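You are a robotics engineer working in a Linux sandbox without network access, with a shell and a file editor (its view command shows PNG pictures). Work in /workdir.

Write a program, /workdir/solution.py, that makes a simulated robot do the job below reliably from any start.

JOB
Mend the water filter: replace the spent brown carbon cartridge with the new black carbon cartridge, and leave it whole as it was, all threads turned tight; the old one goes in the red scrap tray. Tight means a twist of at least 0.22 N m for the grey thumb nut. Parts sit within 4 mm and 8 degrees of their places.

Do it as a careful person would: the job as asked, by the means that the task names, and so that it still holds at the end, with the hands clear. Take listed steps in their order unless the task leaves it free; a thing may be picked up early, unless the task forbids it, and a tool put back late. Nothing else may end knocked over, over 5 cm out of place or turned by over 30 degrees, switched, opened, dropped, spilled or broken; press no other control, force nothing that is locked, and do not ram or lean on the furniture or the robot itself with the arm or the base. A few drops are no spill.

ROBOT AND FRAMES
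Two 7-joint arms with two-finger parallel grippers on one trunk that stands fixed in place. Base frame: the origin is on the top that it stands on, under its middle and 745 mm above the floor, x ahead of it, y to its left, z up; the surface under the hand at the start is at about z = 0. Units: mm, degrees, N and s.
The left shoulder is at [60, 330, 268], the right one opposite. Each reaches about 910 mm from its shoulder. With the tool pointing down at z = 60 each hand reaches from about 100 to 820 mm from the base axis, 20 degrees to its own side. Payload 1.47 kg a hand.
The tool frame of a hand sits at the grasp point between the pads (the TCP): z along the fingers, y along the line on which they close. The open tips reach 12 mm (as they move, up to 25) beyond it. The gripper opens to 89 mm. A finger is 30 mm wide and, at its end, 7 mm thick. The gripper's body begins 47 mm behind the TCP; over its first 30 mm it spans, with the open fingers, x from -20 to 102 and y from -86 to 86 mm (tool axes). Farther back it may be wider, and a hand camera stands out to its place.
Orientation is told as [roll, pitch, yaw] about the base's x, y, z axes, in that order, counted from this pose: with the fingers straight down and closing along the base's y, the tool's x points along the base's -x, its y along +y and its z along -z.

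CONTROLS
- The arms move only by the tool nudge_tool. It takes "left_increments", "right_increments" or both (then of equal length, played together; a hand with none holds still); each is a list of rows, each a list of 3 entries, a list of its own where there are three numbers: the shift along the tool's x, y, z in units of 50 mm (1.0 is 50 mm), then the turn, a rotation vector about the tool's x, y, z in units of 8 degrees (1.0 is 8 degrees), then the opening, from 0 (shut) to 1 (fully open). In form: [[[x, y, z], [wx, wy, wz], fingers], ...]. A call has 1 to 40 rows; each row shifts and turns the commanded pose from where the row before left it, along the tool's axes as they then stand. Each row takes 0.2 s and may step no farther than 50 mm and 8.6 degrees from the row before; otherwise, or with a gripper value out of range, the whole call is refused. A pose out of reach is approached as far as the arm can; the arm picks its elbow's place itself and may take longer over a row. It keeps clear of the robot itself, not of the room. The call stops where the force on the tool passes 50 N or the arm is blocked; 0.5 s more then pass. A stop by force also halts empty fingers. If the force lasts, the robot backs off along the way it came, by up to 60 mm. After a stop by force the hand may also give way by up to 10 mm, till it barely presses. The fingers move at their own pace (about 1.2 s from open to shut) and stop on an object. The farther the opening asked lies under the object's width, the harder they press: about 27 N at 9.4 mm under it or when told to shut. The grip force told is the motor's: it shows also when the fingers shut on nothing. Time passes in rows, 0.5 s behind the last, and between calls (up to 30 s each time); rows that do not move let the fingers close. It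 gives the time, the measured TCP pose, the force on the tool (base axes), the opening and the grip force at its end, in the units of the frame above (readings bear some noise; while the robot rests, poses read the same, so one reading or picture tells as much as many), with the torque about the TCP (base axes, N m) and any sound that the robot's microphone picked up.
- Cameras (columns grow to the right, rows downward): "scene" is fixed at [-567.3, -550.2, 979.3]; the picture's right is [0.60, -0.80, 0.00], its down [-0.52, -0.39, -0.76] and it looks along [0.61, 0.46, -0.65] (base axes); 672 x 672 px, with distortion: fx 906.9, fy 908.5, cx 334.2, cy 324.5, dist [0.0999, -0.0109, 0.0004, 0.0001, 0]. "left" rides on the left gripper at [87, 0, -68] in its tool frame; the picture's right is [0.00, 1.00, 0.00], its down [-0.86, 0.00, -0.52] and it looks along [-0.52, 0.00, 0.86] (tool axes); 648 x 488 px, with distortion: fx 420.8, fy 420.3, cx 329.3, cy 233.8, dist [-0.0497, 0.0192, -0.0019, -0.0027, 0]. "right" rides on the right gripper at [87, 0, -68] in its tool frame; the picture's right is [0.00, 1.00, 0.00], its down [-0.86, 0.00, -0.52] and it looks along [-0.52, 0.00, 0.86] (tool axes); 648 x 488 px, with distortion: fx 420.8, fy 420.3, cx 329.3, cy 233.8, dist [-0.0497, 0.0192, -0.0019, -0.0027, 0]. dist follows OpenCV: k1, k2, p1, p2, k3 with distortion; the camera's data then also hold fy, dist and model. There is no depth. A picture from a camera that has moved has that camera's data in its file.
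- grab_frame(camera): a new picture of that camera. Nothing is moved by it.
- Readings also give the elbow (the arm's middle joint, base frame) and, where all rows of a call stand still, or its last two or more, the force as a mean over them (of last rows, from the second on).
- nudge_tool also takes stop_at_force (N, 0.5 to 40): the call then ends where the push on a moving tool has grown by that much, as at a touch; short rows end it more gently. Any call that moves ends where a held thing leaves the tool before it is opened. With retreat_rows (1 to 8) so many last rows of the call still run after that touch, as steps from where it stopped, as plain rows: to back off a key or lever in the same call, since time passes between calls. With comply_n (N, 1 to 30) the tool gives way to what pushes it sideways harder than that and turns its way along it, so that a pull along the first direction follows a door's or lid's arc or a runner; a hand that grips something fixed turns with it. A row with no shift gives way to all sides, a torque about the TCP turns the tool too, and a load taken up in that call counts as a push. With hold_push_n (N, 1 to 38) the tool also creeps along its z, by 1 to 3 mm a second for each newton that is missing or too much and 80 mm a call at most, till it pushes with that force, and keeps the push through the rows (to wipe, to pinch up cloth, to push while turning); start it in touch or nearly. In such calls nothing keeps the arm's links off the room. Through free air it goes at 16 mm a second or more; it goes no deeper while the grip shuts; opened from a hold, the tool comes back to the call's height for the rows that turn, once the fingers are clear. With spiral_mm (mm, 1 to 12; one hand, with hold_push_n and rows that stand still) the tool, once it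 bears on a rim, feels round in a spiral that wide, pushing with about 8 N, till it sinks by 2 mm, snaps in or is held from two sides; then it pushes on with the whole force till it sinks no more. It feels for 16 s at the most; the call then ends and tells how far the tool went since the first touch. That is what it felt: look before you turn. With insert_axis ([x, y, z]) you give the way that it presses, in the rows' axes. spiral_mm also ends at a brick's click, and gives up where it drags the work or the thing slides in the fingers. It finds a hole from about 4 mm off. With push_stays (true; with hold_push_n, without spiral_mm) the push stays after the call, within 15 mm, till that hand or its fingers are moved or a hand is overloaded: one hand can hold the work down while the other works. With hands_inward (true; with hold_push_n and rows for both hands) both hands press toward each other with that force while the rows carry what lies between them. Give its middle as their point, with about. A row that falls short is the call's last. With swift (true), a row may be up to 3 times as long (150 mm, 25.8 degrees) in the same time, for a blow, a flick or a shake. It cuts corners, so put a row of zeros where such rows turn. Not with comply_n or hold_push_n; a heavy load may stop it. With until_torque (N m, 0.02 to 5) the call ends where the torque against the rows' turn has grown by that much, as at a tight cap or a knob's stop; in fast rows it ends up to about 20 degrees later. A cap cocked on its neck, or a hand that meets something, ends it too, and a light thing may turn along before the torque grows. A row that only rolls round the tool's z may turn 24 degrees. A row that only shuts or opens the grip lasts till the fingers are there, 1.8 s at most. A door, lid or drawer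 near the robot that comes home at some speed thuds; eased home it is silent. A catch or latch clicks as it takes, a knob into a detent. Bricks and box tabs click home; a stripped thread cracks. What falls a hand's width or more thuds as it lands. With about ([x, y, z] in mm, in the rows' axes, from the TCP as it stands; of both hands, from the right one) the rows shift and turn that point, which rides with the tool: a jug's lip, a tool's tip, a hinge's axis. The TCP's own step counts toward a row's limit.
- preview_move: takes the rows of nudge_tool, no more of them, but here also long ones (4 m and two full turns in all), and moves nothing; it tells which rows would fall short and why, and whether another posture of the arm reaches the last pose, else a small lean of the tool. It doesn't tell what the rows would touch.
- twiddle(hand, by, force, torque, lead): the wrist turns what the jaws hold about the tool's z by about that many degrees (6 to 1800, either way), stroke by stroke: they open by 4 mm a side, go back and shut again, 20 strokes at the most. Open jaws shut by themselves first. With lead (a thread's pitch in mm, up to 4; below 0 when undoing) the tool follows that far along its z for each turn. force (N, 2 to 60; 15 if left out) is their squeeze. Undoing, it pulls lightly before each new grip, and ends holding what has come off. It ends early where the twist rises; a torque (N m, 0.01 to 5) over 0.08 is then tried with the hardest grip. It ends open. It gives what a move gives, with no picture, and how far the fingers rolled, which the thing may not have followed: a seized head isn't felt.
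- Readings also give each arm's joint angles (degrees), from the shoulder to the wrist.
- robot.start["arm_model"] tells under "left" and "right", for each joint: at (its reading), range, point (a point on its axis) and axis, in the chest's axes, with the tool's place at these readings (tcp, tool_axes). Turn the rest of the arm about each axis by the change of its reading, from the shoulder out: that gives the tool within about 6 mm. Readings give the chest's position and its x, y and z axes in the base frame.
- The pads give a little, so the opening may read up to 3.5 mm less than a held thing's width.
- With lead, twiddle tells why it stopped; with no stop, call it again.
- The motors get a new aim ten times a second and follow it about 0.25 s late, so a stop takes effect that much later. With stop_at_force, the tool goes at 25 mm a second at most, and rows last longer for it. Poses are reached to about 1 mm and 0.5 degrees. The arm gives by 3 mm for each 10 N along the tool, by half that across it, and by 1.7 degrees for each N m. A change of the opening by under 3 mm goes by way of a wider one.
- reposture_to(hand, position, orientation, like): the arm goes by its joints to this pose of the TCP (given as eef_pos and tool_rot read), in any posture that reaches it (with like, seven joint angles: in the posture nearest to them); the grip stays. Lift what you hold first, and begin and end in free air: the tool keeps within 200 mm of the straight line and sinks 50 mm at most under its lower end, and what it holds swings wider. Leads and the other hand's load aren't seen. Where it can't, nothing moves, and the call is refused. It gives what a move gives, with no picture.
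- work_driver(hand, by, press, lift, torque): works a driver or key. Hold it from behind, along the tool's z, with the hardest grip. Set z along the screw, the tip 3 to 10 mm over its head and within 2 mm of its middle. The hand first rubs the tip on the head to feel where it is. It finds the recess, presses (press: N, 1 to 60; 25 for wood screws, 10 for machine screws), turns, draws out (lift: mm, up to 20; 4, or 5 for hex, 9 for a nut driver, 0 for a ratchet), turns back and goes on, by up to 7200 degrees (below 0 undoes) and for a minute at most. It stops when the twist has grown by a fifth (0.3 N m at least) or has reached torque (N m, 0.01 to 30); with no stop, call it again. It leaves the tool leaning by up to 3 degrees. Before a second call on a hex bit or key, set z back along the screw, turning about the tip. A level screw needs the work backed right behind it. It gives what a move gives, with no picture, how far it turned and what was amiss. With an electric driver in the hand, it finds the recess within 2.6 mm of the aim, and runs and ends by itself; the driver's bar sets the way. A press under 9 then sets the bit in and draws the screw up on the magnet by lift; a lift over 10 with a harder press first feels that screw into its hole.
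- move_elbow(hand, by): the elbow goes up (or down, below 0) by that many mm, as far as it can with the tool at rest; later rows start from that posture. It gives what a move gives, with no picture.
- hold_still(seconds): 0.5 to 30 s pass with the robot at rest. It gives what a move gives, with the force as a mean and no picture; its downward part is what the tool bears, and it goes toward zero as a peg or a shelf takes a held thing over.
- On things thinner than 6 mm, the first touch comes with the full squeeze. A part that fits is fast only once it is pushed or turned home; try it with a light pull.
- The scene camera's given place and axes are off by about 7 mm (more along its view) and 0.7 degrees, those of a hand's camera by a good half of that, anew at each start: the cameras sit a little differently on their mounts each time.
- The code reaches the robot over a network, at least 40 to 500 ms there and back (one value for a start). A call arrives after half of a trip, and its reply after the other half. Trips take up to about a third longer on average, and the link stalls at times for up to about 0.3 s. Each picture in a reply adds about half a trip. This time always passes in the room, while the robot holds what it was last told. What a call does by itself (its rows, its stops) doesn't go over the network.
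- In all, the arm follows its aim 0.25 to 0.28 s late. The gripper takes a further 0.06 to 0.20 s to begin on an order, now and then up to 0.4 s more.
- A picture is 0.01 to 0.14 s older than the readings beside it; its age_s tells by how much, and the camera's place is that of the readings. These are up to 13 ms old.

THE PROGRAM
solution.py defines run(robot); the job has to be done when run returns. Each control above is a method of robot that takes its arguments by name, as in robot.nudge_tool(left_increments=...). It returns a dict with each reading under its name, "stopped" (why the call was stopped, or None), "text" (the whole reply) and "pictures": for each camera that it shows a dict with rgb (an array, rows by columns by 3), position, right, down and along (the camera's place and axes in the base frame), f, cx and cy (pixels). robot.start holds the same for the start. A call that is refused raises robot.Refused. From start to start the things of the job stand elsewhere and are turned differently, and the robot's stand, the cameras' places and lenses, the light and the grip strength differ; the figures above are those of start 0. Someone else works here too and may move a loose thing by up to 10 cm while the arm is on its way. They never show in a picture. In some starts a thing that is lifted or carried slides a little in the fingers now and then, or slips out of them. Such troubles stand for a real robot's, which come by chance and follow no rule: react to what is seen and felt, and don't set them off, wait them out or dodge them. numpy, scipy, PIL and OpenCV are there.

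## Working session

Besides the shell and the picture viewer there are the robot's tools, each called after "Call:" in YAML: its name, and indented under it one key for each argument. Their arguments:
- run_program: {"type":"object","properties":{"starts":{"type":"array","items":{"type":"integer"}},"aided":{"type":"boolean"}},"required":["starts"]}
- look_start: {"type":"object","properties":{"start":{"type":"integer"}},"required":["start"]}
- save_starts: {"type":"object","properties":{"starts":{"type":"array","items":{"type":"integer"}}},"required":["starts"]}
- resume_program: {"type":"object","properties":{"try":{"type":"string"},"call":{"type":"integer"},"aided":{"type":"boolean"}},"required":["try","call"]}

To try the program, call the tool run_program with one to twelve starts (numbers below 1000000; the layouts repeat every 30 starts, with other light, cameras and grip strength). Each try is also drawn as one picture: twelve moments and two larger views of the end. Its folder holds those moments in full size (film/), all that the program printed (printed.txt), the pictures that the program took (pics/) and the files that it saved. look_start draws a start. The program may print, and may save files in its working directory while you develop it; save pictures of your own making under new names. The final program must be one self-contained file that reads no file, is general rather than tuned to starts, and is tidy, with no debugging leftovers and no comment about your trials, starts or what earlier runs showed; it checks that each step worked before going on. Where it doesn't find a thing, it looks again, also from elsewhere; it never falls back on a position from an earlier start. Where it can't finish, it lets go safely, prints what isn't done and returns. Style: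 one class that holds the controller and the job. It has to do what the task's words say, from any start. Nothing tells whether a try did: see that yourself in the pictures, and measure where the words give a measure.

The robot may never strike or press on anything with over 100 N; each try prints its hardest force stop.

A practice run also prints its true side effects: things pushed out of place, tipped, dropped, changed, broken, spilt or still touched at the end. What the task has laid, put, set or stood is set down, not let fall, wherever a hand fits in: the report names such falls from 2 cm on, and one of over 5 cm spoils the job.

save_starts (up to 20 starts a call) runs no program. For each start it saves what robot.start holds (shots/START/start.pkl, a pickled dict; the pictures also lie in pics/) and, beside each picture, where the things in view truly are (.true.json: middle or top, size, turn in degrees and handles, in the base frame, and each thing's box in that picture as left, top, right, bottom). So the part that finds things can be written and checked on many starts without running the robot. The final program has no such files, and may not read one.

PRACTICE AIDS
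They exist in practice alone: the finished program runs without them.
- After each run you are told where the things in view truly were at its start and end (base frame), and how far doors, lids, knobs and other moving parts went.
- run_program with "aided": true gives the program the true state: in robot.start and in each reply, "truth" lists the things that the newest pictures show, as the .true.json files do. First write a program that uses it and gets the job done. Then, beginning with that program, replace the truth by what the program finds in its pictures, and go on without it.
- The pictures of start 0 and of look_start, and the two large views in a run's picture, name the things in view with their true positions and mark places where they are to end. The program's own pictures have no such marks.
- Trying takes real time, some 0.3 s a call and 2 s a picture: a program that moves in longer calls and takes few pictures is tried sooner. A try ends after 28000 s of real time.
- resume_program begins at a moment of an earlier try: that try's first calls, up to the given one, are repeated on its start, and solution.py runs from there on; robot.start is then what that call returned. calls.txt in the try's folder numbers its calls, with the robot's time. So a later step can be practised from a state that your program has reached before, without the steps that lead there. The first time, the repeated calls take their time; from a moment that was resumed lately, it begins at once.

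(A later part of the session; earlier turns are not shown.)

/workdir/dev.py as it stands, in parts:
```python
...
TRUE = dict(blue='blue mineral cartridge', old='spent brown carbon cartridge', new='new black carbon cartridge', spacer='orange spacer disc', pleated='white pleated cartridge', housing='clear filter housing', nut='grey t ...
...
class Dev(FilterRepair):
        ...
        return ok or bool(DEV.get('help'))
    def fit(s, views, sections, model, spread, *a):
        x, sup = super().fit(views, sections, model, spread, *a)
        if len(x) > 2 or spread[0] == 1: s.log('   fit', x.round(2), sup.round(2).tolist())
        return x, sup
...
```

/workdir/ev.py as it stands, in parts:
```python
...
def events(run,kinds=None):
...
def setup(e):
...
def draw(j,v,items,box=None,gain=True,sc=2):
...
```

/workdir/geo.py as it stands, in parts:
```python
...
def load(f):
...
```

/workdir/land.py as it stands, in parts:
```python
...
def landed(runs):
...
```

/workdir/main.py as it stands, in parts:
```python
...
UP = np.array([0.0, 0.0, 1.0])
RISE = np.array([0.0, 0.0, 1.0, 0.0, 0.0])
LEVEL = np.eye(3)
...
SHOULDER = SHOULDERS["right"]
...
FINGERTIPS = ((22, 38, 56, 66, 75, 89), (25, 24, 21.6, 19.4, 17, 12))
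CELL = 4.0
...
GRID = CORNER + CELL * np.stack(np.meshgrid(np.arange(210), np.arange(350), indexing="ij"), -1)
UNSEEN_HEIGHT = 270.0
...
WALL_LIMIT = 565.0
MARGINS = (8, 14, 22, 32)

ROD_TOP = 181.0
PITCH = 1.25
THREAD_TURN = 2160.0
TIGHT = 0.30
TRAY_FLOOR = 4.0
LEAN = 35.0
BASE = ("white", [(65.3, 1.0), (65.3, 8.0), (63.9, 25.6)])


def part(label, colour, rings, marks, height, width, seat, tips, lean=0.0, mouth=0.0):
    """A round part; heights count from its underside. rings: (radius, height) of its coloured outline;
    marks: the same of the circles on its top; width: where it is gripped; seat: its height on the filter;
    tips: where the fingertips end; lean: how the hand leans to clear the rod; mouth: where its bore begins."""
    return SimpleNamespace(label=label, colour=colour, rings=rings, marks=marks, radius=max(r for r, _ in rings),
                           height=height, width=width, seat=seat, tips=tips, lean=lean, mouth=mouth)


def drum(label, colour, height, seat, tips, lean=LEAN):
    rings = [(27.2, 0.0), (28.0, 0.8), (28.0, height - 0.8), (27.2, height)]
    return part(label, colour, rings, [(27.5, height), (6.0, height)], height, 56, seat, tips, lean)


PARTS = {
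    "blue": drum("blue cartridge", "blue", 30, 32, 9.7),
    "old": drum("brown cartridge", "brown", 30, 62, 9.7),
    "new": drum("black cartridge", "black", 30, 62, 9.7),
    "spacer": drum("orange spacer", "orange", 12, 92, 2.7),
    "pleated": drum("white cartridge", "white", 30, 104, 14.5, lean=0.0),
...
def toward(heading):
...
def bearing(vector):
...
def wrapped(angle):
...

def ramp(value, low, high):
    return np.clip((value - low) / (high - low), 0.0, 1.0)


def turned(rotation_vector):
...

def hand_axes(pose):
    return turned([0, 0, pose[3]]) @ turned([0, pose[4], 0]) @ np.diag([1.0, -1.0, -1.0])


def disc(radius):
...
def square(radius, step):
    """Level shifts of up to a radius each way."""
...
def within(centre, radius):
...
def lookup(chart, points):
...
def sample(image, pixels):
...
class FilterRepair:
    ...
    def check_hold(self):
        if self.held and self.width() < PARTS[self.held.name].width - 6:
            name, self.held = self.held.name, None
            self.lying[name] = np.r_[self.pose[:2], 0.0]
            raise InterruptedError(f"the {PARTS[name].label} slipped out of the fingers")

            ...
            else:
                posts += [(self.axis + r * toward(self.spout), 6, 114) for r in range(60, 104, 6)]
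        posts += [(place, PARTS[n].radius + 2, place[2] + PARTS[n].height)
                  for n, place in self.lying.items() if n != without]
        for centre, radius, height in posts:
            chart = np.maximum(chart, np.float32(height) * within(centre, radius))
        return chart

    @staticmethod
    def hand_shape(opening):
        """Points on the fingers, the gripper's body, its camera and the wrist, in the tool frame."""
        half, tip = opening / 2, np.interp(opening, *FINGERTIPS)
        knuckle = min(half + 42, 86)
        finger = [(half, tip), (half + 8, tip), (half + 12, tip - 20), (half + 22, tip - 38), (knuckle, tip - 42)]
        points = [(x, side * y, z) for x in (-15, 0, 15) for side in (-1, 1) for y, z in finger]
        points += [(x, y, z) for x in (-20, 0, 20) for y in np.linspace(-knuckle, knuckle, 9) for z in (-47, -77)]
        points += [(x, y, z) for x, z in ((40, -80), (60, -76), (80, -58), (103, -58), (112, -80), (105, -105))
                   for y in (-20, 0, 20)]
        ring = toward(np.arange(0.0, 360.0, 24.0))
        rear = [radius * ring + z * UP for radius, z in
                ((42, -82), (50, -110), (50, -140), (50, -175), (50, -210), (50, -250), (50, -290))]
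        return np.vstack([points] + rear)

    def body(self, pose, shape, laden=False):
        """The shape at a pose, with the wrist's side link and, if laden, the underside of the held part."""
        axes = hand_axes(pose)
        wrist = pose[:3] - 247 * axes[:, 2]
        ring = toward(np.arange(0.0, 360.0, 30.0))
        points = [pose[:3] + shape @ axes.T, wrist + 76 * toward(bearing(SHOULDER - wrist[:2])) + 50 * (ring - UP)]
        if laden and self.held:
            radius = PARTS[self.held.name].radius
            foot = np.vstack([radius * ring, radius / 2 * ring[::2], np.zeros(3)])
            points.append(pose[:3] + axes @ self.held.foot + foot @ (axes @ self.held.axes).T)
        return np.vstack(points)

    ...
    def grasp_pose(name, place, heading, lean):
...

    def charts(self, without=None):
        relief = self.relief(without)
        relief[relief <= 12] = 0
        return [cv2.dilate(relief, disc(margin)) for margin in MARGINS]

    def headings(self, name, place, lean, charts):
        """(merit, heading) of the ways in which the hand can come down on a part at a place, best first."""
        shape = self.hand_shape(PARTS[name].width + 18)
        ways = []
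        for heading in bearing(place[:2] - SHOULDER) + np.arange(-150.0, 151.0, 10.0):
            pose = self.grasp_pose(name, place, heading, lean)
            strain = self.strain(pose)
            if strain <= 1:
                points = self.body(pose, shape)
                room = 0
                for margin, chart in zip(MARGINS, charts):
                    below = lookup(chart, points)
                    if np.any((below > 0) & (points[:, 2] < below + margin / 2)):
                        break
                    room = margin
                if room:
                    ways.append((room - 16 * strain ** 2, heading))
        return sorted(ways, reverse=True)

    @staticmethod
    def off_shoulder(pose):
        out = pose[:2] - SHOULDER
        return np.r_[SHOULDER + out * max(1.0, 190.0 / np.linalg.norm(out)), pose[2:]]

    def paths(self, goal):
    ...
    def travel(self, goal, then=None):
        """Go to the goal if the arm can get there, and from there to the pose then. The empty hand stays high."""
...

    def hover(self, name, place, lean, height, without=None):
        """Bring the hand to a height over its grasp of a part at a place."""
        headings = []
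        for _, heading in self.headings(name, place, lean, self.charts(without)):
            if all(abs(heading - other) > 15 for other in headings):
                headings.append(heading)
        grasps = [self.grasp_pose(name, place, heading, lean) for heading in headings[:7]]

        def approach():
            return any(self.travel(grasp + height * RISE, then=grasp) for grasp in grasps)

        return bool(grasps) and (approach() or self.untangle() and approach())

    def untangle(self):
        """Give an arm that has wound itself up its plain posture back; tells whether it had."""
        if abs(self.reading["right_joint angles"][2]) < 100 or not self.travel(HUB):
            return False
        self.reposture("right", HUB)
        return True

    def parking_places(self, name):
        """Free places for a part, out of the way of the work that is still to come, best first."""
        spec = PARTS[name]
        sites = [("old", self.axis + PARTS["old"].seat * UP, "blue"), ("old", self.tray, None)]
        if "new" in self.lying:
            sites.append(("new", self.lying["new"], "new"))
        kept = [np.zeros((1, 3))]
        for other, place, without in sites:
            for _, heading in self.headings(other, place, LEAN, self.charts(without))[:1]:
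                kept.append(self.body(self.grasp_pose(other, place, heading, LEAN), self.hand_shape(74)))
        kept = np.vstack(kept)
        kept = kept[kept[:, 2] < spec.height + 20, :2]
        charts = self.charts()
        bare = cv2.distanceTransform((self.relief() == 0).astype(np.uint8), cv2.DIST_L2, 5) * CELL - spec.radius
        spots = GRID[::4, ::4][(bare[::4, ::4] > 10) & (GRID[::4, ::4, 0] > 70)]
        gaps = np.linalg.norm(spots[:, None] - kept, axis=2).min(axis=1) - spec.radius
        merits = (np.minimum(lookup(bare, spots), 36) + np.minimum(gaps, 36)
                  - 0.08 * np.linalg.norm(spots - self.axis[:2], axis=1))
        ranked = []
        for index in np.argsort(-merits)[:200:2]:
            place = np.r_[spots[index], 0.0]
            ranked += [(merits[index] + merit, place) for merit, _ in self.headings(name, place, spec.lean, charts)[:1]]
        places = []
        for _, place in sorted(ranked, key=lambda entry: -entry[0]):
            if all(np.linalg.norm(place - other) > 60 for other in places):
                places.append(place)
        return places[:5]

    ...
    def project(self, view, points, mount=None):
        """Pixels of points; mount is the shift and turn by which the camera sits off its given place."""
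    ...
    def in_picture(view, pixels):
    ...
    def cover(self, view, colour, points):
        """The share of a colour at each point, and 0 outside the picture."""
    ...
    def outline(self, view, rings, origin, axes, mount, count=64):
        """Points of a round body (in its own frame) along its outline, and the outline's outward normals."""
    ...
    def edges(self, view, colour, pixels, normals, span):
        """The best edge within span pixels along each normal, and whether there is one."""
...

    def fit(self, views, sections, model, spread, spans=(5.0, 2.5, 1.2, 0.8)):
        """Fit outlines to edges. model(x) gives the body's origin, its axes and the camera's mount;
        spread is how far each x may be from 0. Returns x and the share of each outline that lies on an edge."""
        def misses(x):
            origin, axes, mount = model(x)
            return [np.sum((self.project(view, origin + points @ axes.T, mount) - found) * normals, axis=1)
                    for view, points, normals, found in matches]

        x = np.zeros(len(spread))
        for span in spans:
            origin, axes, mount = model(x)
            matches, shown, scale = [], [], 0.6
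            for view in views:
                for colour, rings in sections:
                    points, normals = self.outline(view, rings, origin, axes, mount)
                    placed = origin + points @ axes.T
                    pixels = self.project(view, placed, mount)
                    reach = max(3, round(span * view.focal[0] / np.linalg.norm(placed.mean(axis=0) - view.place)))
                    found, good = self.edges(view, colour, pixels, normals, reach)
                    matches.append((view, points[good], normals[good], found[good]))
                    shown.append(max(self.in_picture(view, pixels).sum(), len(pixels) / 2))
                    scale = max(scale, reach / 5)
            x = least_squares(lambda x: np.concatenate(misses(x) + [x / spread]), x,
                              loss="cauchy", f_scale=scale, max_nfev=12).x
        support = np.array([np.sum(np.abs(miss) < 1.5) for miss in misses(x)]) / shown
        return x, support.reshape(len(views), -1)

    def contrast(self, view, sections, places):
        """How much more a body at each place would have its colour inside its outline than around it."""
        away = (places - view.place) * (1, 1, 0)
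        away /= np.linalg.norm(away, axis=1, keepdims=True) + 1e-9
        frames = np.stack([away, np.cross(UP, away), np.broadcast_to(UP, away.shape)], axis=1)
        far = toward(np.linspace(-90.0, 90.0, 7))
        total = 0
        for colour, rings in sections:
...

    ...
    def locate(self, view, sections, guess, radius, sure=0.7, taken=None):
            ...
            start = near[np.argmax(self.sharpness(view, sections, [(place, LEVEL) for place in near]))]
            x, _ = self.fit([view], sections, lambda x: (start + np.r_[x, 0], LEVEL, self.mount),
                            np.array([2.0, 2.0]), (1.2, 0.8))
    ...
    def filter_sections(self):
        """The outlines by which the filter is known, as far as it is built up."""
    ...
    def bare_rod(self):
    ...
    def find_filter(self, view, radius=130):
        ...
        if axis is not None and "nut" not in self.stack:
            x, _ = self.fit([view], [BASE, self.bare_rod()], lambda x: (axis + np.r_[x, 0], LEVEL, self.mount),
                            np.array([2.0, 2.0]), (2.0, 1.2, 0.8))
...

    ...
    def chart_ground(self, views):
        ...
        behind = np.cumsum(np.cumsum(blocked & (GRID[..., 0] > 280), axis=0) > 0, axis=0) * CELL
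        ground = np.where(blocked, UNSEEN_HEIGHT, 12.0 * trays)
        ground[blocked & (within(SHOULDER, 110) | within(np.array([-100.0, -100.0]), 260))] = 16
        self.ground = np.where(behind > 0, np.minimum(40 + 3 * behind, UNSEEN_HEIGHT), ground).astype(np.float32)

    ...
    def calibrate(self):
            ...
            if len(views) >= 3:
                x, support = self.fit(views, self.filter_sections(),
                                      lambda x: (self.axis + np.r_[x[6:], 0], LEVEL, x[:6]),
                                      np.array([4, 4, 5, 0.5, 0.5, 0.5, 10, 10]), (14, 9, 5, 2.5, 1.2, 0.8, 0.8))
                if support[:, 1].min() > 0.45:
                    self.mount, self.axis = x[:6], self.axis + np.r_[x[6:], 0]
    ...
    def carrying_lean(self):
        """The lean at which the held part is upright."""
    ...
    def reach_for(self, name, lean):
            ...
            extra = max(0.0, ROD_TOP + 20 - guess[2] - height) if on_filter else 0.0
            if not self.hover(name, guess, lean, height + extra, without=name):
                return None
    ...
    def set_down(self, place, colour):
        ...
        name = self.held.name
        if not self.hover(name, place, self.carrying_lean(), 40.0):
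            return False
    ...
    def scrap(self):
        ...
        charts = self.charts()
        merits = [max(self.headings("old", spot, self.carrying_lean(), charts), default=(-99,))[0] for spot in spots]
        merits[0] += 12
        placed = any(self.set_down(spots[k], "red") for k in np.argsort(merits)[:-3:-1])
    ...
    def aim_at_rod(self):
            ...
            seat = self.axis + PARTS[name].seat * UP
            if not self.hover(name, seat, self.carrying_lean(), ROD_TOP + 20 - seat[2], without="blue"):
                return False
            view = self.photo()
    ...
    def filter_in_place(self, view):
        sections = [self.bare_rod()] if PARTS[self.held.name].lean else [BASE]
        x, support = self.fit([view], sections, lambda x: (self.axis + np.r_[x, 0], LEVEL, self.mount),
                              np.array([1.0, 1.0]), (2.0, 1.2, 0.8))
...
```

```bash
cd /workdir; python3 - <<'E'
import re
s=open('main.py').read()

s=s.replace('''MARGINS = (8, 14, 22, 32)
''','''MARGINS = (8, 14, 22, 32)
TIGHT_MARGINS = (4, 8, 14)
LEANS = np.arange(-65.0, 41.0, 5.0)
''')
s=s.replace('''TRAY_FLOOR = 4.0
''','''TRAY_FLOOR = 4.0
TRAY_RIM = 12.0
''')
s=s.replace('''def part(label, colour, rings, marks, height, width, seat, tips, lean=0.0, mouth=0.0):
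    """A round part; heights count from its underside. rings: (radius, height) of its coloured outline;
    marks: the same of the circles on its top; width: where it is gripped; seat: its height on the filter;
    tips: where the fingertips end; lean: how the hand leans to clear the rod; mouth: where its bore begins."""
    return SimpleNamespace(label=label, colour=colour, rings=rings, marks=marks, radius=max(r for r, _ in rings),
                           height=height, width=width, seat=seat, tips=tips, lean=lean, mouth=mouth)


def drum(label, colour, height, seat, tips, lean=LEAN):
    rings = [(27.2, 0.0), (28.0, 0.8), (28.0, height - 0.8), (27.2, height)]
    return part(label, colour, rings, [(27.5, height), (6.0, height)], height, 56, seat, tips, lean)
''','''def part(label, colour, rings, marks, height, width, seat, tips, lean=0.0, mouth=0.0, reversible=False):
    """A round part; heights count from its underside. rings: (radius, height) of its coloured outline;
    marks: the same of the circles on its top; width: where it is gripped; seat: its height on the filter;
    tips: where the fingertips end; lean: how the hand leans to clear the rod; mouth: where its bore begins;
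    reversible: whether its two faces are alike."""
    return SimpleNamespace(label=label, colour=colour, rings=rings, marks=marks, radius=max(r for r, _ in rings),
                           height=height, width=width, seat=seat, tips=tips, lean=lean, mouth=mouth,
                           reversible=reversible)


def drum(label, colour, height, seat, tips, lean=LEAN):
    rings = [(27.2, 0.0), (28.0, 0.8), (28.0, height - 0.8), (27.2, height)]
    return part(label, colour, rings, [(27.5, height), (6.0, height)], height, 56, seat, tips, lean, reversible=True)
''')

s=s.replace('''        if self.held and self.width() < PARTS[self.held.name].width - 6:''','''        if self.held and self.width() < self.held.width - 6:''')

s=s.replace('''        finger = [(half, tip), (half + 8, tip), (half + 12, tip - 20), (half + 22, tip - 38), (knuckle, tip - 42)]
        points = [(x, side * y, z) for x in (-15, 0, 15) for side in (-1, 1) for y, z in finger]
        points += [(x, y, z) for x in (-20, 0, 20) for y in np.linspace(-knuckle, knuckle, 9) for z in (-47, -77)]
        points += [(x, y, z) for x, z in ((40, -80), (60, -76), (80, -58), (103, -58), (112, -80), (105, -105))
                   for y in (-20, 0, 20)]
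        ring = toward(np.arange(0.0, 360.0, 24.0))
''','''        finger = [(half, tip - back) for back in range(0, 50, 10)]
        finger += [(half + 8, tip), (half + 12, tip - 20), (half + 22, tip - 38), (knuckle, tip - 42)]
        points = [(x, side * y, z) for x in (-15, -5, 5, 15) for side in (-1, 1) for y, z in finger]
        points += [(x, y, z) for x in (-20, 0, 20) for y in np.linspace(-knuckle, knuckle, 13) for z in (-47, -77)]
        points += [(x, y, z) for x, z in ((40, -80), (60, -76), (80, -58), (103, -58), (112, -80), (105, -105))
                   for y in (-20, -7, 7, 20)]
        ring = toward(np.arange(0.0, 360.0, 18.0))
''')

s=s.replace('''    def body(self, pose, shape, laden=False):
        """The shape at a pose, with the wrist's side link and, if laden, the underside of the held part."""
''','''    @staticmethod
    def load_shape(held):
        """Points on a held part, in the tool frame."""
        spec, ring = PARTS[held.name], toward(np.arange(0.0, 360.0, 30.0))
        points = [spec.radius * ring + height * UP for height in np.linspace(0, spec.rings[-1][1], 5)]
        return held.foot + np.vstack(points + [spec.radius / 2 * ring[::2], np.zeros(3)]) @ held.axes.T

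    def body(self, pose, shape, laden=False):
        """The shape at a pose, with the wrist's side link and, if laden, the held part."""
''')
s=s.replace('''            radius = PARTS[self.held.name].radius
            foot = np.vstack([radius * ring, radius / 2 * ring[::2], np.zeros(3)])
            points.append(pose[:3] + axes @ self.held.foot + foot @ (axes @ self.held.axes).T)
''','''            points.append(pose[:3] + self.load_shape(self.held) @ axes.T)
''')

old=s[s.index('    def charts(self, without=None):'):s.index('    @staticmethod\n    def off_shoulder')]
new='''    def charts(self, without=None):
        """The relief without the low trays, widened by each of the margins."""
        relief = self.relief(without)
        relief[relief <= TRAY_RIM] = 0
        return {margin: cv2.dilate(relief, disc(margin)) for margin in MARGINS}

    def ease(self, pose, shape, charts):
        """How good a pose is, by the room around the shape and the arm's strain; None if it won't do."""
        strain, room = self.strain(pose), 0
        if strain <= 1:
            points = self.body(pose, shape)
            for margin, chart in charts.items():
                below = lookup(chart, points)
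                if np.any((below > 0) & (points[:, 2] < below + margin / 2)):
                    break
                room = margin
        return room - 16 * strain ** 2 if room else None

    def ranked(self, poses, shape, charts):
        """(merit, pose) of those poses that will do, best first."""
        ways = [(self.ease(pose, shape, charts), pose) for pose in poses]
        return sorted((way for way in ways if way[0] is not None), key=lambda way: -way[0])

    def grasps(self, name, place, lean, charts):
        """(merit, pose) of the ways in which the hand can come down on a part at a place, best first."""
        poses = [self.grasp_pose(name, place, heading, lean) for heading in headings_at(place)]
        return self.ranked(poses, self.hand_shape(PARTS[name].width + 18), charts)

'''
s=s.replace(old,new)
s=s.replace('''def ramp(value''','''def headings_at(place):
    return bearing(place[:2] - SHOULDER) + np.arange(-150.0, 151.0, 10.0)


def ramp(value''')

old=s[s.index('    def hover(self, name'):s.index('    def untangle(self)')]
new='''    def hover(self, ways, height):
        """Bring the hand to a height over the best of some ranked poses that the arm can get to."""
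        poses = []
        for _, pose in ways:
            if len(poses) < 7 and all(np.abs(pose - other)[3:].max() > 15 for other in poses):
                poses.append(pose)

        def approach():
            return any(self.travel(pose + height * RISE, then=pose) for pose in poses)

        return bool(poses) and (approach() or self.untangle() and approach())

'''
s=s.replace(old,new)
s=s.replace('''            for _, heading in self.headings(other, place, LEAN, self.charts(without))[:1]:
                kept.append(self.body(self.grasp_pose(other, place, heading, LEAN), self.hand_shape(74)))
''','''            for _, pose in self.grasps(other, place, LEAN, self.charts(without))[:1]:
                kept.append(self.body(pose, self.hand_shape(74)))
''')
s=s.replace("for merit, _ in self.headings(name, place, spec.lean, charts)[:1]]","for merit, _ in self.grasps(name, place, spec.lean, charts)[:1]]")
s=s.replace("if not self.hover(name, guess, lean, height + extra, without=name):","if not self.hover(self.grasps(name, guess, lean, self.charts(name)), height + extra):")
s=s.replace("if not self.hover(name, place, self.carrying_lean(), 40.0):","if not self.hover(self.grasps(name, place, self.carrying_lean(), self.charts()), 40.0):")
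s=s.replace('''        merits = [max(self.headings("old", spot, self.carrying_lean(), charts), default=(-99,))[0] for spot in spots]
''','''        merits = [(self.grasps("old", spot, self.carrying_lean(), charts) or [(-99,)])[0][0] for spot in spots]
''')
s=s.replace('''            if not self.hover(name, seat, self.carrying_lean(), ROD_TOP + 20 - seat[2], without="blue"):
''','''            ways = self.grasps(name, seat, self.carrying_lean(), self.charts("blue"))
            if not self.hover(ways, ROD_TOP + 20 - seat[2]):
''')
s=s.replace("ground = np.where(blocked, UNSEEN_HEIGHT, 12.0 * trays)","ground = np.where(blocked, UNSEEN_HEIGHT, TRAY_RIM * trays)")
s=s.replace("np.minimum(40 + 3 * behind, UNSEEN_HEIGHT)","np.minimum(20 + 2.4 * behind, UNSEEN_HEIGHT)")
open('main.py','w').write(s)
E
grep -n "headings" main.py
cat > plan.py <<'E'
from ev import *
import time
class P(FilterRepair):
    @staticmethod
    def holding(name, origin, frame, width, point, axes):
        return SimpleNamespace(name=name, width=width, foot=axes.T @ (origin - point), axes=axes.T @ frame)

    def releases(self, held, shape):
        """(cost, lean) of the ways to let a held part go on the table, by how upright it ends; best first."""
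        spec = PARTS[held.name]
        ups = -np.c_[np.sin(np.radians(LEANS)), 0 * LEANS, np.cos(np.radians(LEANS))]
        clear = (shape @ ups.T).min(axis=0) > (self.load_shape(held) @ ups.T).min(axis=0) + 2
        upright = ups @ held.axes[:, 2]
        tilts = np.degrees(np.arccos(np.clip(np.abs(upright) if spec.reversible else upright, -1, 1)))
        rights_itself = tilts < np.degrees(np.arctan2(2 * spec.radius, spec.height)) / 2
        costs = np.select([rights_itself, np.abs(tilts - 90) < 8, tilts > 172],
                          [0.3 * tilts, 30 + np.abs(tilts - 90), 60], np.inf) + 0.1 * np.abs(LEANS)
        return sorted((cost, lean) for cost, lean in zip(costs[clear], LEANS[clear]) if cost < np.inf)

    def odd_grasps(self, name, origin, frame):
        spec, axis = PARTS[name], frame[:, 2]
        relief = self.relief(name)
        relief[cv2.erode(np.uint8(relief == TRAY_RIM), disc(8)) > 0] = TRAY_FLOOR
        charts = {margin: cv2.dilate(relief, disc(margin)) for margin in TIGHT_MARGINS}
        waist = origin + np.arange(spec.mouth and spec.tips, spec.height + 0.5)[:, None] * axis
        outward = bearing(origin[:2] - SHOULDER)
        grips = []
        for heading in outward + wrapped(bearing(axis) + np.arange(0.0, 360.0, 15.0) - outward):
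            askew = abs(axis @ toward(heading + 90))
            width = spec.width if askew < 0.14 else spec.height if askew > 0.98 else np.inf
            if width > 70: continue
            shape, shut = self.hand_shape(width + 12), self.hand_shape(width)
            tip = np.interp(width, *FINGERTIPS)
            for lean in LEANS[1::2]:
                axes = hand_axes([0, 0, 0, heading, lean])
                for x in range(-15, 16, 5):
                    for depth in (2, 4, 6, 9, 13, 18):
                        pose = np.r_[waist.mean(axis=0) - axes @ (x, 0, tip - depth), heading, lean]
                        local = (waist - pose[:3]) @ axes
                        grip = min(np.sum((np.abs(local[:, 0]) < 13) & (local[:, 2] < tip - 3)), 14)
                        if grip < 4 or pose[2] + (shut @ axes[2]).min() < 1.5: continue
                        inside = (pose[:3] + shape @ axes.T - origin) @ frame
                        if np.any((np.hypot(*inside.T[:2]) < spec.radius + 3) & (inside[:, 2] > -2) & (inside[:, 2] < spec.rings[-1][1] + 2)): continue
                        ease = self.ease(pose, shape, charts)
                        if ease is None: continue
                        for cost, release in self.releases(self.holding(name, origin, frame, width, pose[:3], axes), shut)[:1]:
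                            grips.append((ease + grip + min(depth, 9) / 2 - abs(x) / 5 - cost - 0.1 * abs(lean) - 40 * askew * (askew < 0.5), pose, width, release, cost, grip))
        return sorted(grips, key=lambda g: -g[0])

def tipped(tilt, azimuth):
    return turned(tilt * toward(azimuth + 90.0))
def scene(run, k):
    e = next(events(run)); j = P(SimpleNamespace(start=e['reading'])); st = pickle.load(open(f'{run}/state{k}.pkl', 'rb')); j.__dict__.update(st)
    g = j.ground; m = (g > 40) & (g < 270); g[m] = 20 + 2.4 * (g[m] - 40) / 3
    return j
if __name__ == '__main__':
    np.set_printoptions(suppress=True, precision=0)
    for run, k, n, c, tilt, az in [('runs/021_start50', 1, 'nut', (109, -5, 7), 180, 0), ('runs/021_start72', 6, 'new', (44, -63, 15), 0, 0),
        ('runs/023_start5', 0, 'cap', (366, -5, 11), 90, 90), ('runs/021_start72', 2, 'housing', (200, 150, 37.4), 90, 30), ('runs/021_start72', 5, 'old', (200, -150, 28), 90, 130), ('runs/021_start72', 4, 'spacer', (200, -150, 28), 90, 10), ('runs/021_start72', 0, 'cap', (200, 150, 11), 90, 10), ('runs/021_start72', 0, 'cap', (200, 150, 11), 90, 200), ('runs/021_start72', 0, 'cap', (200, 150, 8), 180, 200)]:
        j = scene(run, k)
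        if n in j.stack: j.stack.remove(n)
        f = tipped(tilt, az); t0 = time.time()
        g = j.odd_grasps(n, np.array(c) - PARTS[n].height / 2 * f[:, 2], f)
        print(n, c, tilt, len(g), '%.1fs' % (time.time() - t0))
        for a in g[:3]: print('    %.1f' % a[0], *a[1:])
E
python3 plan.py
```

```text
93:def headings_at(place):
371:        poses = [self.grasp_pose(name, place, heading, lean) for heading in headings_at(place)]
834:        """The widest range of headings through which the upright hand can turn over the filter."""
837:        headings = bearing(self.axis[:2] - SHOULDER) + np.arange(-135.0, 136.0, 5.0)
839:        for heading in headings:
nut (109, -5, 7) 180 0 0.4s
new (44, -63, 15) 0 0 0.8s
cap (366, -5, 11) 90 34 0.2s
    -7.3 [360.  -5.  32.   0. -30.] 16 0.0 30.0 14
    -13.2 [365.  -5.  32.   0. -30.] 16 0.0 30.0 14
    -14.3 [364.  -5.  34.   0. -30.] 16 0.0 30.0 14
housing (200, 150, 37.4) 90 37 0.1s
    13.3 [259. 184.  51.  30.  10.] 30 -65.0 10.999999999999991 10
    12.0 [262. 186.  51.  30.  20.] 30 -65.0 8.00000000000002 10
    11.9 [259. 184.  54.  30.  10.] 30 -65.0 10.999999999999991 10
old (200, -150, 28) 90 61 0.2s
    10.7 [ 208. -160.   43.  -50.   40.] 56 -50.0 5.0 14
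    10.7 [ 207. -159.   41.  -50.   40.] 56 -45.0 5.999999999999976 14
    7.9 [ 209. -161.   42.  -50.   30.] 56 -60.0 6.0 13
spacer (200, -150, 28) 90 217 0.2s
    12.3 [ 205. -149.   46.   10.    0.] 56 -65.0 13.999999999999996 13
    11.8 [ 200. -150.   46.   10.    0.] 56 -60.0 14.999999999999998 13
    8.7 [ 205. -149.   41.   10.    0.] 56 -65.0 13.999999999999996 13
cap (200, 150, 11) 90 14 0.1s
    -11.6 [202. 140.  30. 100.   0.] 16 0.0 30.000000000000014 14
    -12.5 [201. 144.  31. 100.  10.] 16 0.0 30.000000000000014 14
    -12.6 [202. 140.  32. 100.   0.] 16 0.0 30.000000000000014 14
cap (200, 150, 11) 90 24 0.1s
    -12.2 [186. 145.  27. 200.   0.] 22 -65.0 14.0 6
    -13.0 [202. 144.  31. 110.  10.] 16 0.0 30.000000000000014 14
    -13.7 [186. 145.  30. 200.   0.] 22 -65.0 14.0 6
cap (200, 150, 8) 180 156 0.5s
    -34.1 [196. 141.  27.  65.   0.] 22 0.0 60.0 11
    -37.1 [196. 141.  29.  65.   0.] 22 0.0 60.0 9
    -38.1 [200. 150.  27.  65.   0.] 22 0.0 60.0 11
```

```bash
cd /workdir; python3 - <<'E'
s=open('main.py').read()
old=s[s.index('    def fit(self, views'):s.index('    def contrast(self')]
new='''    def fit(self, sights, model, spread, spans=(5.0, 2.5, 1.2, 0.8)):
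        """Fit outlines to edges. sights: pairs of a view and the sections that it shows;
        model(x) gives the body's origin, its axes and the camera's mount; spread is how far each x may be from 0.
        Returns x and the share of each outline that lies on an edge."""
        def misses(x):
            origin, axes, mount = model(x)
            return [np.sum((self.project(view, origin + points @ axes.T, mount) - found) * normals, axis=1)
                    for view, points, normals, found in matches]

        x = np.zeros(len(spread))
        for span in spans:
            origin, axes, mount = model(x)
            matches, shown, scale = [], [], 0.6
            for view, sections in sights:
                for colour, rings in sections:
                    points, normals = self.outline(view, rings, origin, axes, mount)
                    placed = origin + points @ axes.T
                    pixels = self.project(view, placed, mount)
                    reach = max(3, round(span * view.focal[0] / np.linalg.norm(placed.mean(axis=0) - view.place)))
                    found, good = self.edges(view, colour, pixels, normals, reach)
                    matches.append((view, points[good], normals[good], found[good]))
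                    shown.append(max(self.in_picture(view, pixels).sum(), len(pixels) / 2))
                    scale = max(scale, reach / 5)
            x = least_squares(lambda x: np.concatenate(misses(x) + [x / spread]), x,
                              loss="cauchy", f_scale=scale, max_nfev=12).x
        return x, np.array([np.sum(np.abs(miss) < 1.5) for miss in misses(x)]) / shown

'''
s=s.replace(old,new)
s=s.replace('''x, _ = self.fit([view], sections, lambda x: (start''','''x, _ = self.fit([(view, sections)], lambda x: (start''')
s=s.replace('''            x, _ = self.fit([view], [BASE, self.bare_rod()], lambda x: (axis + np.r_[x, 0], LEVEL, self.mount),''','''            x, _ = self.fit([(view, [BASE, self.bare_rod()])], lambda x: (axis + np.r_[x, 0], LEVEL, self.mount),''')
s=s.replace('''self.fit(views, self.filter_sections(),''','''self.fit([(view, self.filter_sections()) for view in views],''')
s=s.replace('''if support[:, 1].min() > 0.45:''','''if support.reshape(len(views), -1)[:, 1].min() > 0.45:''')
s=s.replace('''x, support = self.fit([view], sections, lambda''','''x, support = self.fit([(view, sections)], lambda''')
s=s.replace('''def hand_axes(pose):''','''def tipped(tilt, direction):
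    return turned(tilt * toward(direction + 90.0))


def hand_axes(pose):''')
open('main.py','w').write(s)
d=open('dev.py').read()
d=d.replace('''    def fit(s, views, sections, model, spread, *a):
        x, sup = super().fit(views, sections, model, spread, *a)
        if len(x) > 2 or''','''    def fit(s, sights, model, spread, *a):
        x, sup = super().fit(sights, model, spread, *a)
        if len(x) > 5 or''')
open('dev.py','w').write(d)
E
grep -n "self.fit(" main.py
cat > anyp.py <<'E'
from ev import *
import time
class J(FilterRepair):
    @staticmethod
    def shown(view, name, origin, axes):
        """The outlines of a part in any attitude: its coloured body, and the circles on the face that it shows."""
        spec = PARTS[name]
        sections = [(spec.colour, spec.rings)]
        if spec.mouth:
            sections.append((spec.colour, [(spec.width / 2, spec.rings[-1][1]), (spec.width / 2, spec.height)]))
        facing = axes[:, 2] @ (view.place - origin)
        for height, distance in ((spec.height, facing - spec.height), (spec.mouth, spec.mouth - facing)):
            if distance > 25:
                sections += [("any", [(radius, height)]) for radius, _ in spec.marks]
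        return sections

    def likeness(self, view, name, origin, axes, gap=1.5, shifts=np.zeros((1, 2))):
        """How sharp and how well coloured the outlines of a part are, for each shift of them in the picture."""
        sharp, inside, outside = [], [], []
        for colour, rings in self.shown(view, name, origin, axes):
            points, normals = self.outline(view, rings, origin, axes, self.mount, 40)
            pixels = self.project(view, origin + points @ axes.T) + shifts[:, None]
            inner, outer = pixels - gap * normals, pixels + gap * normals
            slant = (pixels - view.centre) / view.focal
            seen = self.in_picture(view, pixels) & ((np.abs(slant[..., 0]) < 0.32) | (slant[..., 1] < 0.15))
            step = np.linalg.norm(sample(view.soft, inner) - sample(view.soft, outer), axis=-1)
            sharp.append((np.tanh(step / 0.08) * seen).mean(axis=1))
            if colour != "any":
                inside.append((sample(self.colour(view, colour), inner) * seen).mean(axis=1))
                outside.append((sample(self.colour(view, colour), outer) * seen).mean(axis=1))
        return np.mean(sharp, axis=0) + np.mean(inside, axis=0) - np.min(outside, axis=0)

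    def refined(self, views, name, origin, axes):
        """(likeness, origin, axes) of a part, fitted to the views from a rough pose."""
        spec = PARTS[name]
        middle = (spec.rings[0][1] + spec.rings[-1][1]) / 2
        def model(x):
            frame = axes @ turned(np.r_[x[3:], 0])
            return origin + x[:3] + middle * (axes - frame)[:, 2], frame, self.mount
        x, _ = self.fit([(view, self.shown(view, name, origin, axes)) for view in views], model,
                        np.array([4.0, 4, 3, 10, 10]), (6.0, 4.0, 2.0, 1.2, 0.8))
        placing = model(x)[:2]
        return (np.mean([self.likeness(view, name, *placing) for view in views]), *placing)

    def glimpses(self, view, name, area):
        """Rough poses (origin, axes) of a part in any attitude, for each patch of its colour in an area."""
        spec = PARTS[name]
        middle = (spec.rings[0][1] + spec.rings[-1][1]) / 2
        level = np.dstack([GRID, np.full(GRID.shape[:2], (middle + spec.radius) / 2)])
        patches = self.cover(view, spec.colour, level)
        patches = area * np.subtract(*(cv2.GaussianBlur(patches, (0, 0), k * spec.radius / CELL) for k in (0.45, 1.2)))
        attitudes = [tipped(tilt, direction) for tilt in range(0, 91 if spec.reversible else 181, 15)
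                     for direction in np.linspace(0, 360, 1 + int(24 * np.sin(np.radians(tilt))), endpoint=False)]
        for _ in range(8):
            if patches.max() < 0.08:
                return
            spot = level[np.unravel_index(np.argmax(patches), patches.shape)]
            patches[within(spot, 1.3 * spec.radius)] = 0
            ray, trials = spot - view.place, []
            for axes in attitudes:
                rest = max(middle * axes[2, 2], (middle - spec.height) * axes[2, 2]) + spec.radius * np.hypot(*axes[:2, 2])
                centre = view.place + ray * (rest + 1 - view.place[2]) / ray[2]
                pixel = (centre - view.place) @ view.axes[:, 2] / view.focal[0]
                shifts = square(0.4 * spec.radius, 0.08 * spec.radius)[:, :2]
                origin = centre - middle * axes[:, 2]
                merits = self.likeness(view, name, origin, axes, max(0.07 * spec.radius / pixel, 1.5), shifts / pixel)
                shift = view.axes[:, :2] @ shifts[np.argmax(merits)]
                trials.append((merits.max(), origin + shift - ray * shift[2] / ray[2], axes))
            yield [trial[1:] for trial in sorted(trials, key=lambda trial: -trial[0])[:6]]

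def desc(r, n, t):
    tilt = np.degrees(np.arccos(r[2][2, 2]))
    return '%.2f d%s tilt %.0f/%d az %.0f' % (r[0], (r[1] + r[2][:, 2] * PARTS[n].height / 2 - t['centre']).round().astype(int), tilt, t['tilt'], bearing(r[2][:, 2]))
def test(e, n, show=None):
    j, v = setup(e); j.__class__ = J
    t = e['truth'].get(TRUE[n]); t0 = time.time()
    area = cv2.erode(j.relief(n), disc(16)) < 30
    res = sorted((max((j.refined([v], n, *p) for p in ps[:4]), key=lambda r: r[0]) for ps in j.glimpses(v, n, area)), key=lambda r: -r[0])
    ok = [t is not None and np.linalg.norm(r[1] + r[2][:, 2] * PARTS[n].height / 2 - t['centre']) < 18 + 20 * (n == 'housing') for r in res]
    px = j.project(v, np.array(t['centre'])) if t else np.zeros(2); inside = bool(np.all((px > 40) & (px < v.size - 40)))
    good = next((r for r, o in zip(res, ok) if o), None); bad = next((r for r, o in zip(res, ok) if not o), None)
    print(e['run'][5:], n, e['pic'], '' if inside else 'EDGE', desc(good, n, t) if good else 'MISS', '| false', '%.2f %s' % (bad[0], bad[1].round()) if bad else '-', '!!!' if bad and (not good or bad[0] > good[0]) and bad[0] > 1 else '', '%.0fs' % (time.time() - t0), flush=True)
    if show is not None and res:
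        r = res[0]; show.append(draw(j, v, [(rings, r[1], r[2], (0, 255, 0)) for _, rings in j.shown(v, n, *r[1:])], box=(200, 200), sc=1))
if __name__ == '__main__':
    from land import landed
    show = []
    for r, n, g in landed(sys.argv[2:]):
        for e in g[:2]: test(e, n, show)
    show += [show[0] * 0] * (-len(show) % 10)
    cv2.imwrite(sys.argv[1], np.vstack([np.hstack(show[k:k + 10]) for k in range(0, len(show), 10)])[..., ::-1])
E
(OMP_NUM_THREADS=1 python3 anyp.py any1.png runs/022_* > a1.txt 2>&1 &) ; OMP_NUM_THREADS=1 timeout 550 python3 anyp.py any2.png runs/023_* > a2.txt 2>&1; sleep 20; cat a1.txt a2.txt
```

```text
659:            x, _ = self.fit([(view, sections)], lambda x: (start + np.r_[x, 0], LEVEL, self.mount),
688:            x, _ = self.fit([(view, [BASE, self.bare_rod()])], lambda x: (axis + np.r_[x, 0], LEVEL, self.mount),
828:                x, support = self.fit([(view, self.filter_sections()) for view in views],
1045:        x, support = self.fit([(view, sections)], lambda x: (self.axis + np.r_[x, 0], LEVEL, self.mount),
022_start1 old 213  0.83 d[3 1 7] tilt 35/20 az 165 | false 1.07 [340. 170. -15.] !!! 5s
022_start1 old 217  1.33 d[ 0 -1 -1] tilt 22/20 az 109 | false 0.96 [-3. 18. 28.]  4s
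022_start1 old 267  1.75 d[ 0 -2 -3] tilt 90/90 az 22 | false 0.80 [72. 11. 29.]  4s
022_start1 old 271  1.94 d[ 1 -1 -5] tilt 89/90 az 22 | false 0.98 [26. -9. 21.]  4s
022_start11 old 219  1.48 d[ 1  0 -4] tilt 19/19 az -101 | false 0.95 [ 207. -328.   37.]  4s
022_start11 old 224  1.45 d[ 1  0 -3] tilt 19/19 az -98 | false 0.72 [295.  68.   4.]  4s
022_start14 housing 141  1.06 d[-14 -29 -13] tilt 39/0 az 51 | false 0.95 [121.   3.  22.]  3s
022_start14 housing 145  1.32 d[ 0  2 -2] tilt 6/0 az -74 | false 1.24 [285. -70.  60.]  3s
022_start14 spacer 305  1.67 d[ 1 -2 -3] tilt 1/0 az -120 | false 0.84 [ 138. -283.   26.]  3s
022_start14 spacer 309  1.67 d[ 2 -2 -4] tilt 2/0 az -159 | false 0.88 [313. -49.  18.]  3s
022_start14 spacer 426  1.59 d[ 0  0 -2] tilt 14/0 az 120 | false 0.81 [ 311. -301.   24.]  3s
022_start14 spacer 430  1.70 d[ 1 -1 -5] tilt 0/0 az -45 | false 0.36 [ 222. -367.   25.]  1s
022_start14 pleated 491 EDGE 0.53 d[0 1 5] tilt 138/159 az -56 | false 0.98 [178.  65.  22.]  4s
022_start14 pleated 495  1.82 d[ 1  1 -2] tilt 19/159 az -103 | false 0.96 [ 280. -131.   28.]  3s
022_start17 new 246  1.84 d[ 2 -2 -5] tilt 90/90 az -109 | false 0.98 [ -22. -449.   18.]  3s
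022_start17 new 250  1.59 d[ 3 -2 -6] tilt 90/90 az 72 | false 0.84 [ 370. -442.   81.]  3s
022_start2 old 213  1.43 d[-1  0 -4] tilt 90/90 az -10 | false 0.87 [87. -1. 13.]  4s
022_start2 old 217  1.18 d[ 2  6 16] tilt 95/90 az -14 | false 0.98 [72. -4. 26.]  4s
022_start24 housing 150  1.85 d[0 1 0] tilt 32/32 az -45 | false 0.99 [ 115. -171.   93.]  3s
022_start24 housing 154  1.86 d[0 1 1] tilt 33/32 az -44 | false 0.95 [ 318. -113.   30.]  2s
022_start26 housing 148 EDGE MISS | false 0.96 [95. 36. 95.]  1s
022_start26 housing 152 EDGE MISS | false -  0s
022_start3 cap 59  1.55 d[ 0  2 -1] tilt 23/90 az 150 | false 0.75 [ 294. -152.   15.]  3s
022_start3 cap 64 EDGE MISS | false 0.86 [ 51. -78.  15.]  3s
022_start30 spacer 193  1.67 d[-1 -1 -1] tilt 2/180 az -148 | false -  1s
022_start30 spacer 197 EDGE MISS | false -  0s
022_start30 spacer 224  1.78 d[ 0  0 -1] tilt 19/180 az 146 | false 0.53 [ -12. -158.   28.]  1s
022_start30 spacer 228  1.81 d[-1  0 -3] tilt 9/180 az 146 | false 0.82 [  20. -154.   30.]  1s
022_start30 old 303  1.66 d[ 0  1 -3] tilt 90/90 az -65 | false 0.96 [75. -1. 34.]  4s
022_start30 old 307 EDGE MISS | false 0.89 [63. 34. 28.]  4s
022_start30 old 356 EDGE MISS | false 0.85 [ 247. -362.   23.]  5s
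022_start30 old 360 EDGE MISS | false 1.02 [ 264. -390.   -5.] !!! 4s
022_start38 pleated 314  1.38 d[-1  0 -1] tilt 90/90 az 102 | false 1.16 [213. -48.   8.]  4s
022_start38 pleated 318  1.42 d[-2 -7 -9] tilt 84/90 az -75 | false 1.04 [224. -37.  22.]  4s
022_start5 spacer 199  1.55 d[-1 -1 -4] tilt 1/0 az 91 | false 0.77 [ 114. -342.   28.]  3s
022_start5 spacer 203 EDGE 1.02 d[-1  0 -4] tilt 6/0 az 133 | false 0.77 [ 173. -225.   27.]  2s
022_start6 new 237  1.55 d[-1 -1 -4] tilt 0/0 az 134 | false 0.77 [ 117. -324.   24.]  4s
022_start6 new 241  1.59 d[ 0 -1 -4] tilt 1/0 az 117 | false 0.89 [ 347. -504.   51.]  3s
023_start1 nut 118  1.86 d[  3  -5 -13] tilt 164/0 az -60 | false 1.36 [240. -97.  26.]  6s
023_start1 nut 122  1.85 d[  3  -2 -12] tilt 11/0 az 161 | false 1.27 [193. -98.  25.]  5s
023_start1 nut 160  1.56 d[ 1 -2 -4] tilt 147/33 az -4 | false 1.21 [195. -35. 111.]  6s
023_start1 nut 164  1.79 d[  3  -4 -17] tilt 151/33 az -10 | false 1.43 [ 243. -100.   24.]  5s
023_start1 nut 233  MISS | false 1.31 [ 341. -270.   19.] !!! 5s
023_start1 nut 237  1.77 d[ 1 -1 -7] tilt 178/0 az -125 | false 1.29 [229. -75.  62.]  5s
023_start11 nut 121  1.91 d[  2  -3 -12] tilt 14/0 az 116 | false 1.11 [  77. -156.   24.]  5s
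023_start11 nut 125  1.69 d[ 0  1 -4] tilt 3/0 az 164 | false 1.48 [ 169. -248.   21.]  5s
023_start11 nut 165  1.87 d[ -3  -5 -14] tilt 165/0 az -121 | false 1.20 [ 162. -181.   24.]  4s
023_start11 nut 169  MISS | false 1.89 [161. -13. -17.] !!! 3s
023_start11 nut 208  MISS | false 1.66 [123.  37.  -3.] !!! 4s
023_start11 nut 212  1.79 d[-1 -2 -7] tilt 166/0 az -105 | false 1.26 [-16.  31.  23.]  5s
023_start14 cap 61 EDGE MISS | false 0.77 [ 221. -203.   19.]  2s
023_start14 cap 65 EDGE MISS | false 0.84 [ 314. -187.   16.]  2s
023_start17 cap 60  1.60 d[ 0 -2  0] tilt 121/180 az -100 | false 1.58 [179.  66.  24.]  2s
023_start17 cap 64  1.43 d[ 0 -1  5] tilt 86/180 az -76 | false 1.08 [ 237. -181.   20.]  3s
023_start17 cap 101  1.63 d[1 1 5] tilt 157/0 az -136 | false 0.94 [ 167. -312.    6.]  2s
023_start17 cap 105  1.74 d[0 1 4] tilt 17/0 az 95 | false 1.07 [ 236. -181.   20.]  2s
023_start17 cap 141  1.53 d[1 2 6] tilt 24/0 az 84 | false 0.93 [ 216. -179.   19.]  3s
023_start17 cap 145  1.53 d[0 2 4] tilt 34/0 az 115 | false 1.34 [196.  90.  -6.]  2s
023_start2 cap 59 EDGE 0.64 d[-1  0  1] tilt 95/90 az 64 | false 0.77 [251. -54.  58.]  3s
023_start2 cap 63  1.29 d[-3  3  4] tilt 52/90 az 155 | false 1.11 [ 319. -311.   10.]  2s
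023_start24 cap 58  1.78 d[1 2 5] tilt 26/0 az 60 | false 0.60 [ 243. -218.   10.]  3s
023_start24 cap 62  1.82 d[-1  5 17] tilt 167/0 az -93 | false 0.93 [ 277. -306.   12.]  3s
023_start24 cap 99  1.75 d[ 0 -1 -6] tilt 34/0 az 64 | false 0.82 [ 233. -224.   11.]  3s
023_start24 cap 103  1.71 d[ 0 -3 -8] tilt 41/0 az -91 | false 0.91 [ 276. -303.   11.]  3s
023_start24 cap 162  1.65 d[ 1 -2 -7] tilt 38/0 az -96 | false 0.93 [ 286. -282.   12.]  2s
023_start24 cap 166  1.72 d[-1  1  4] tilt 157/0 az -59 | false 0.92 [ 291. -290.   17.]  3s
023_start5 cap 62 EDGE MISS | false 0.77 [ 209. -332.    7.]  3s
023_start5 cap 66 EDGE MISS | false 1.16 [ 274. -282.   21.] !!! 3s
023_start6 cap 58  1.42 d[1 2 6] tilt 120/180 az -118 | false 1.01 [ 186. -305.   20.]  3s
023_start6 cap 62  1.42 d[1 3 5] tilt 164/180 az -50 | false 1.03 [ 304. -276.   12.]  2s
```

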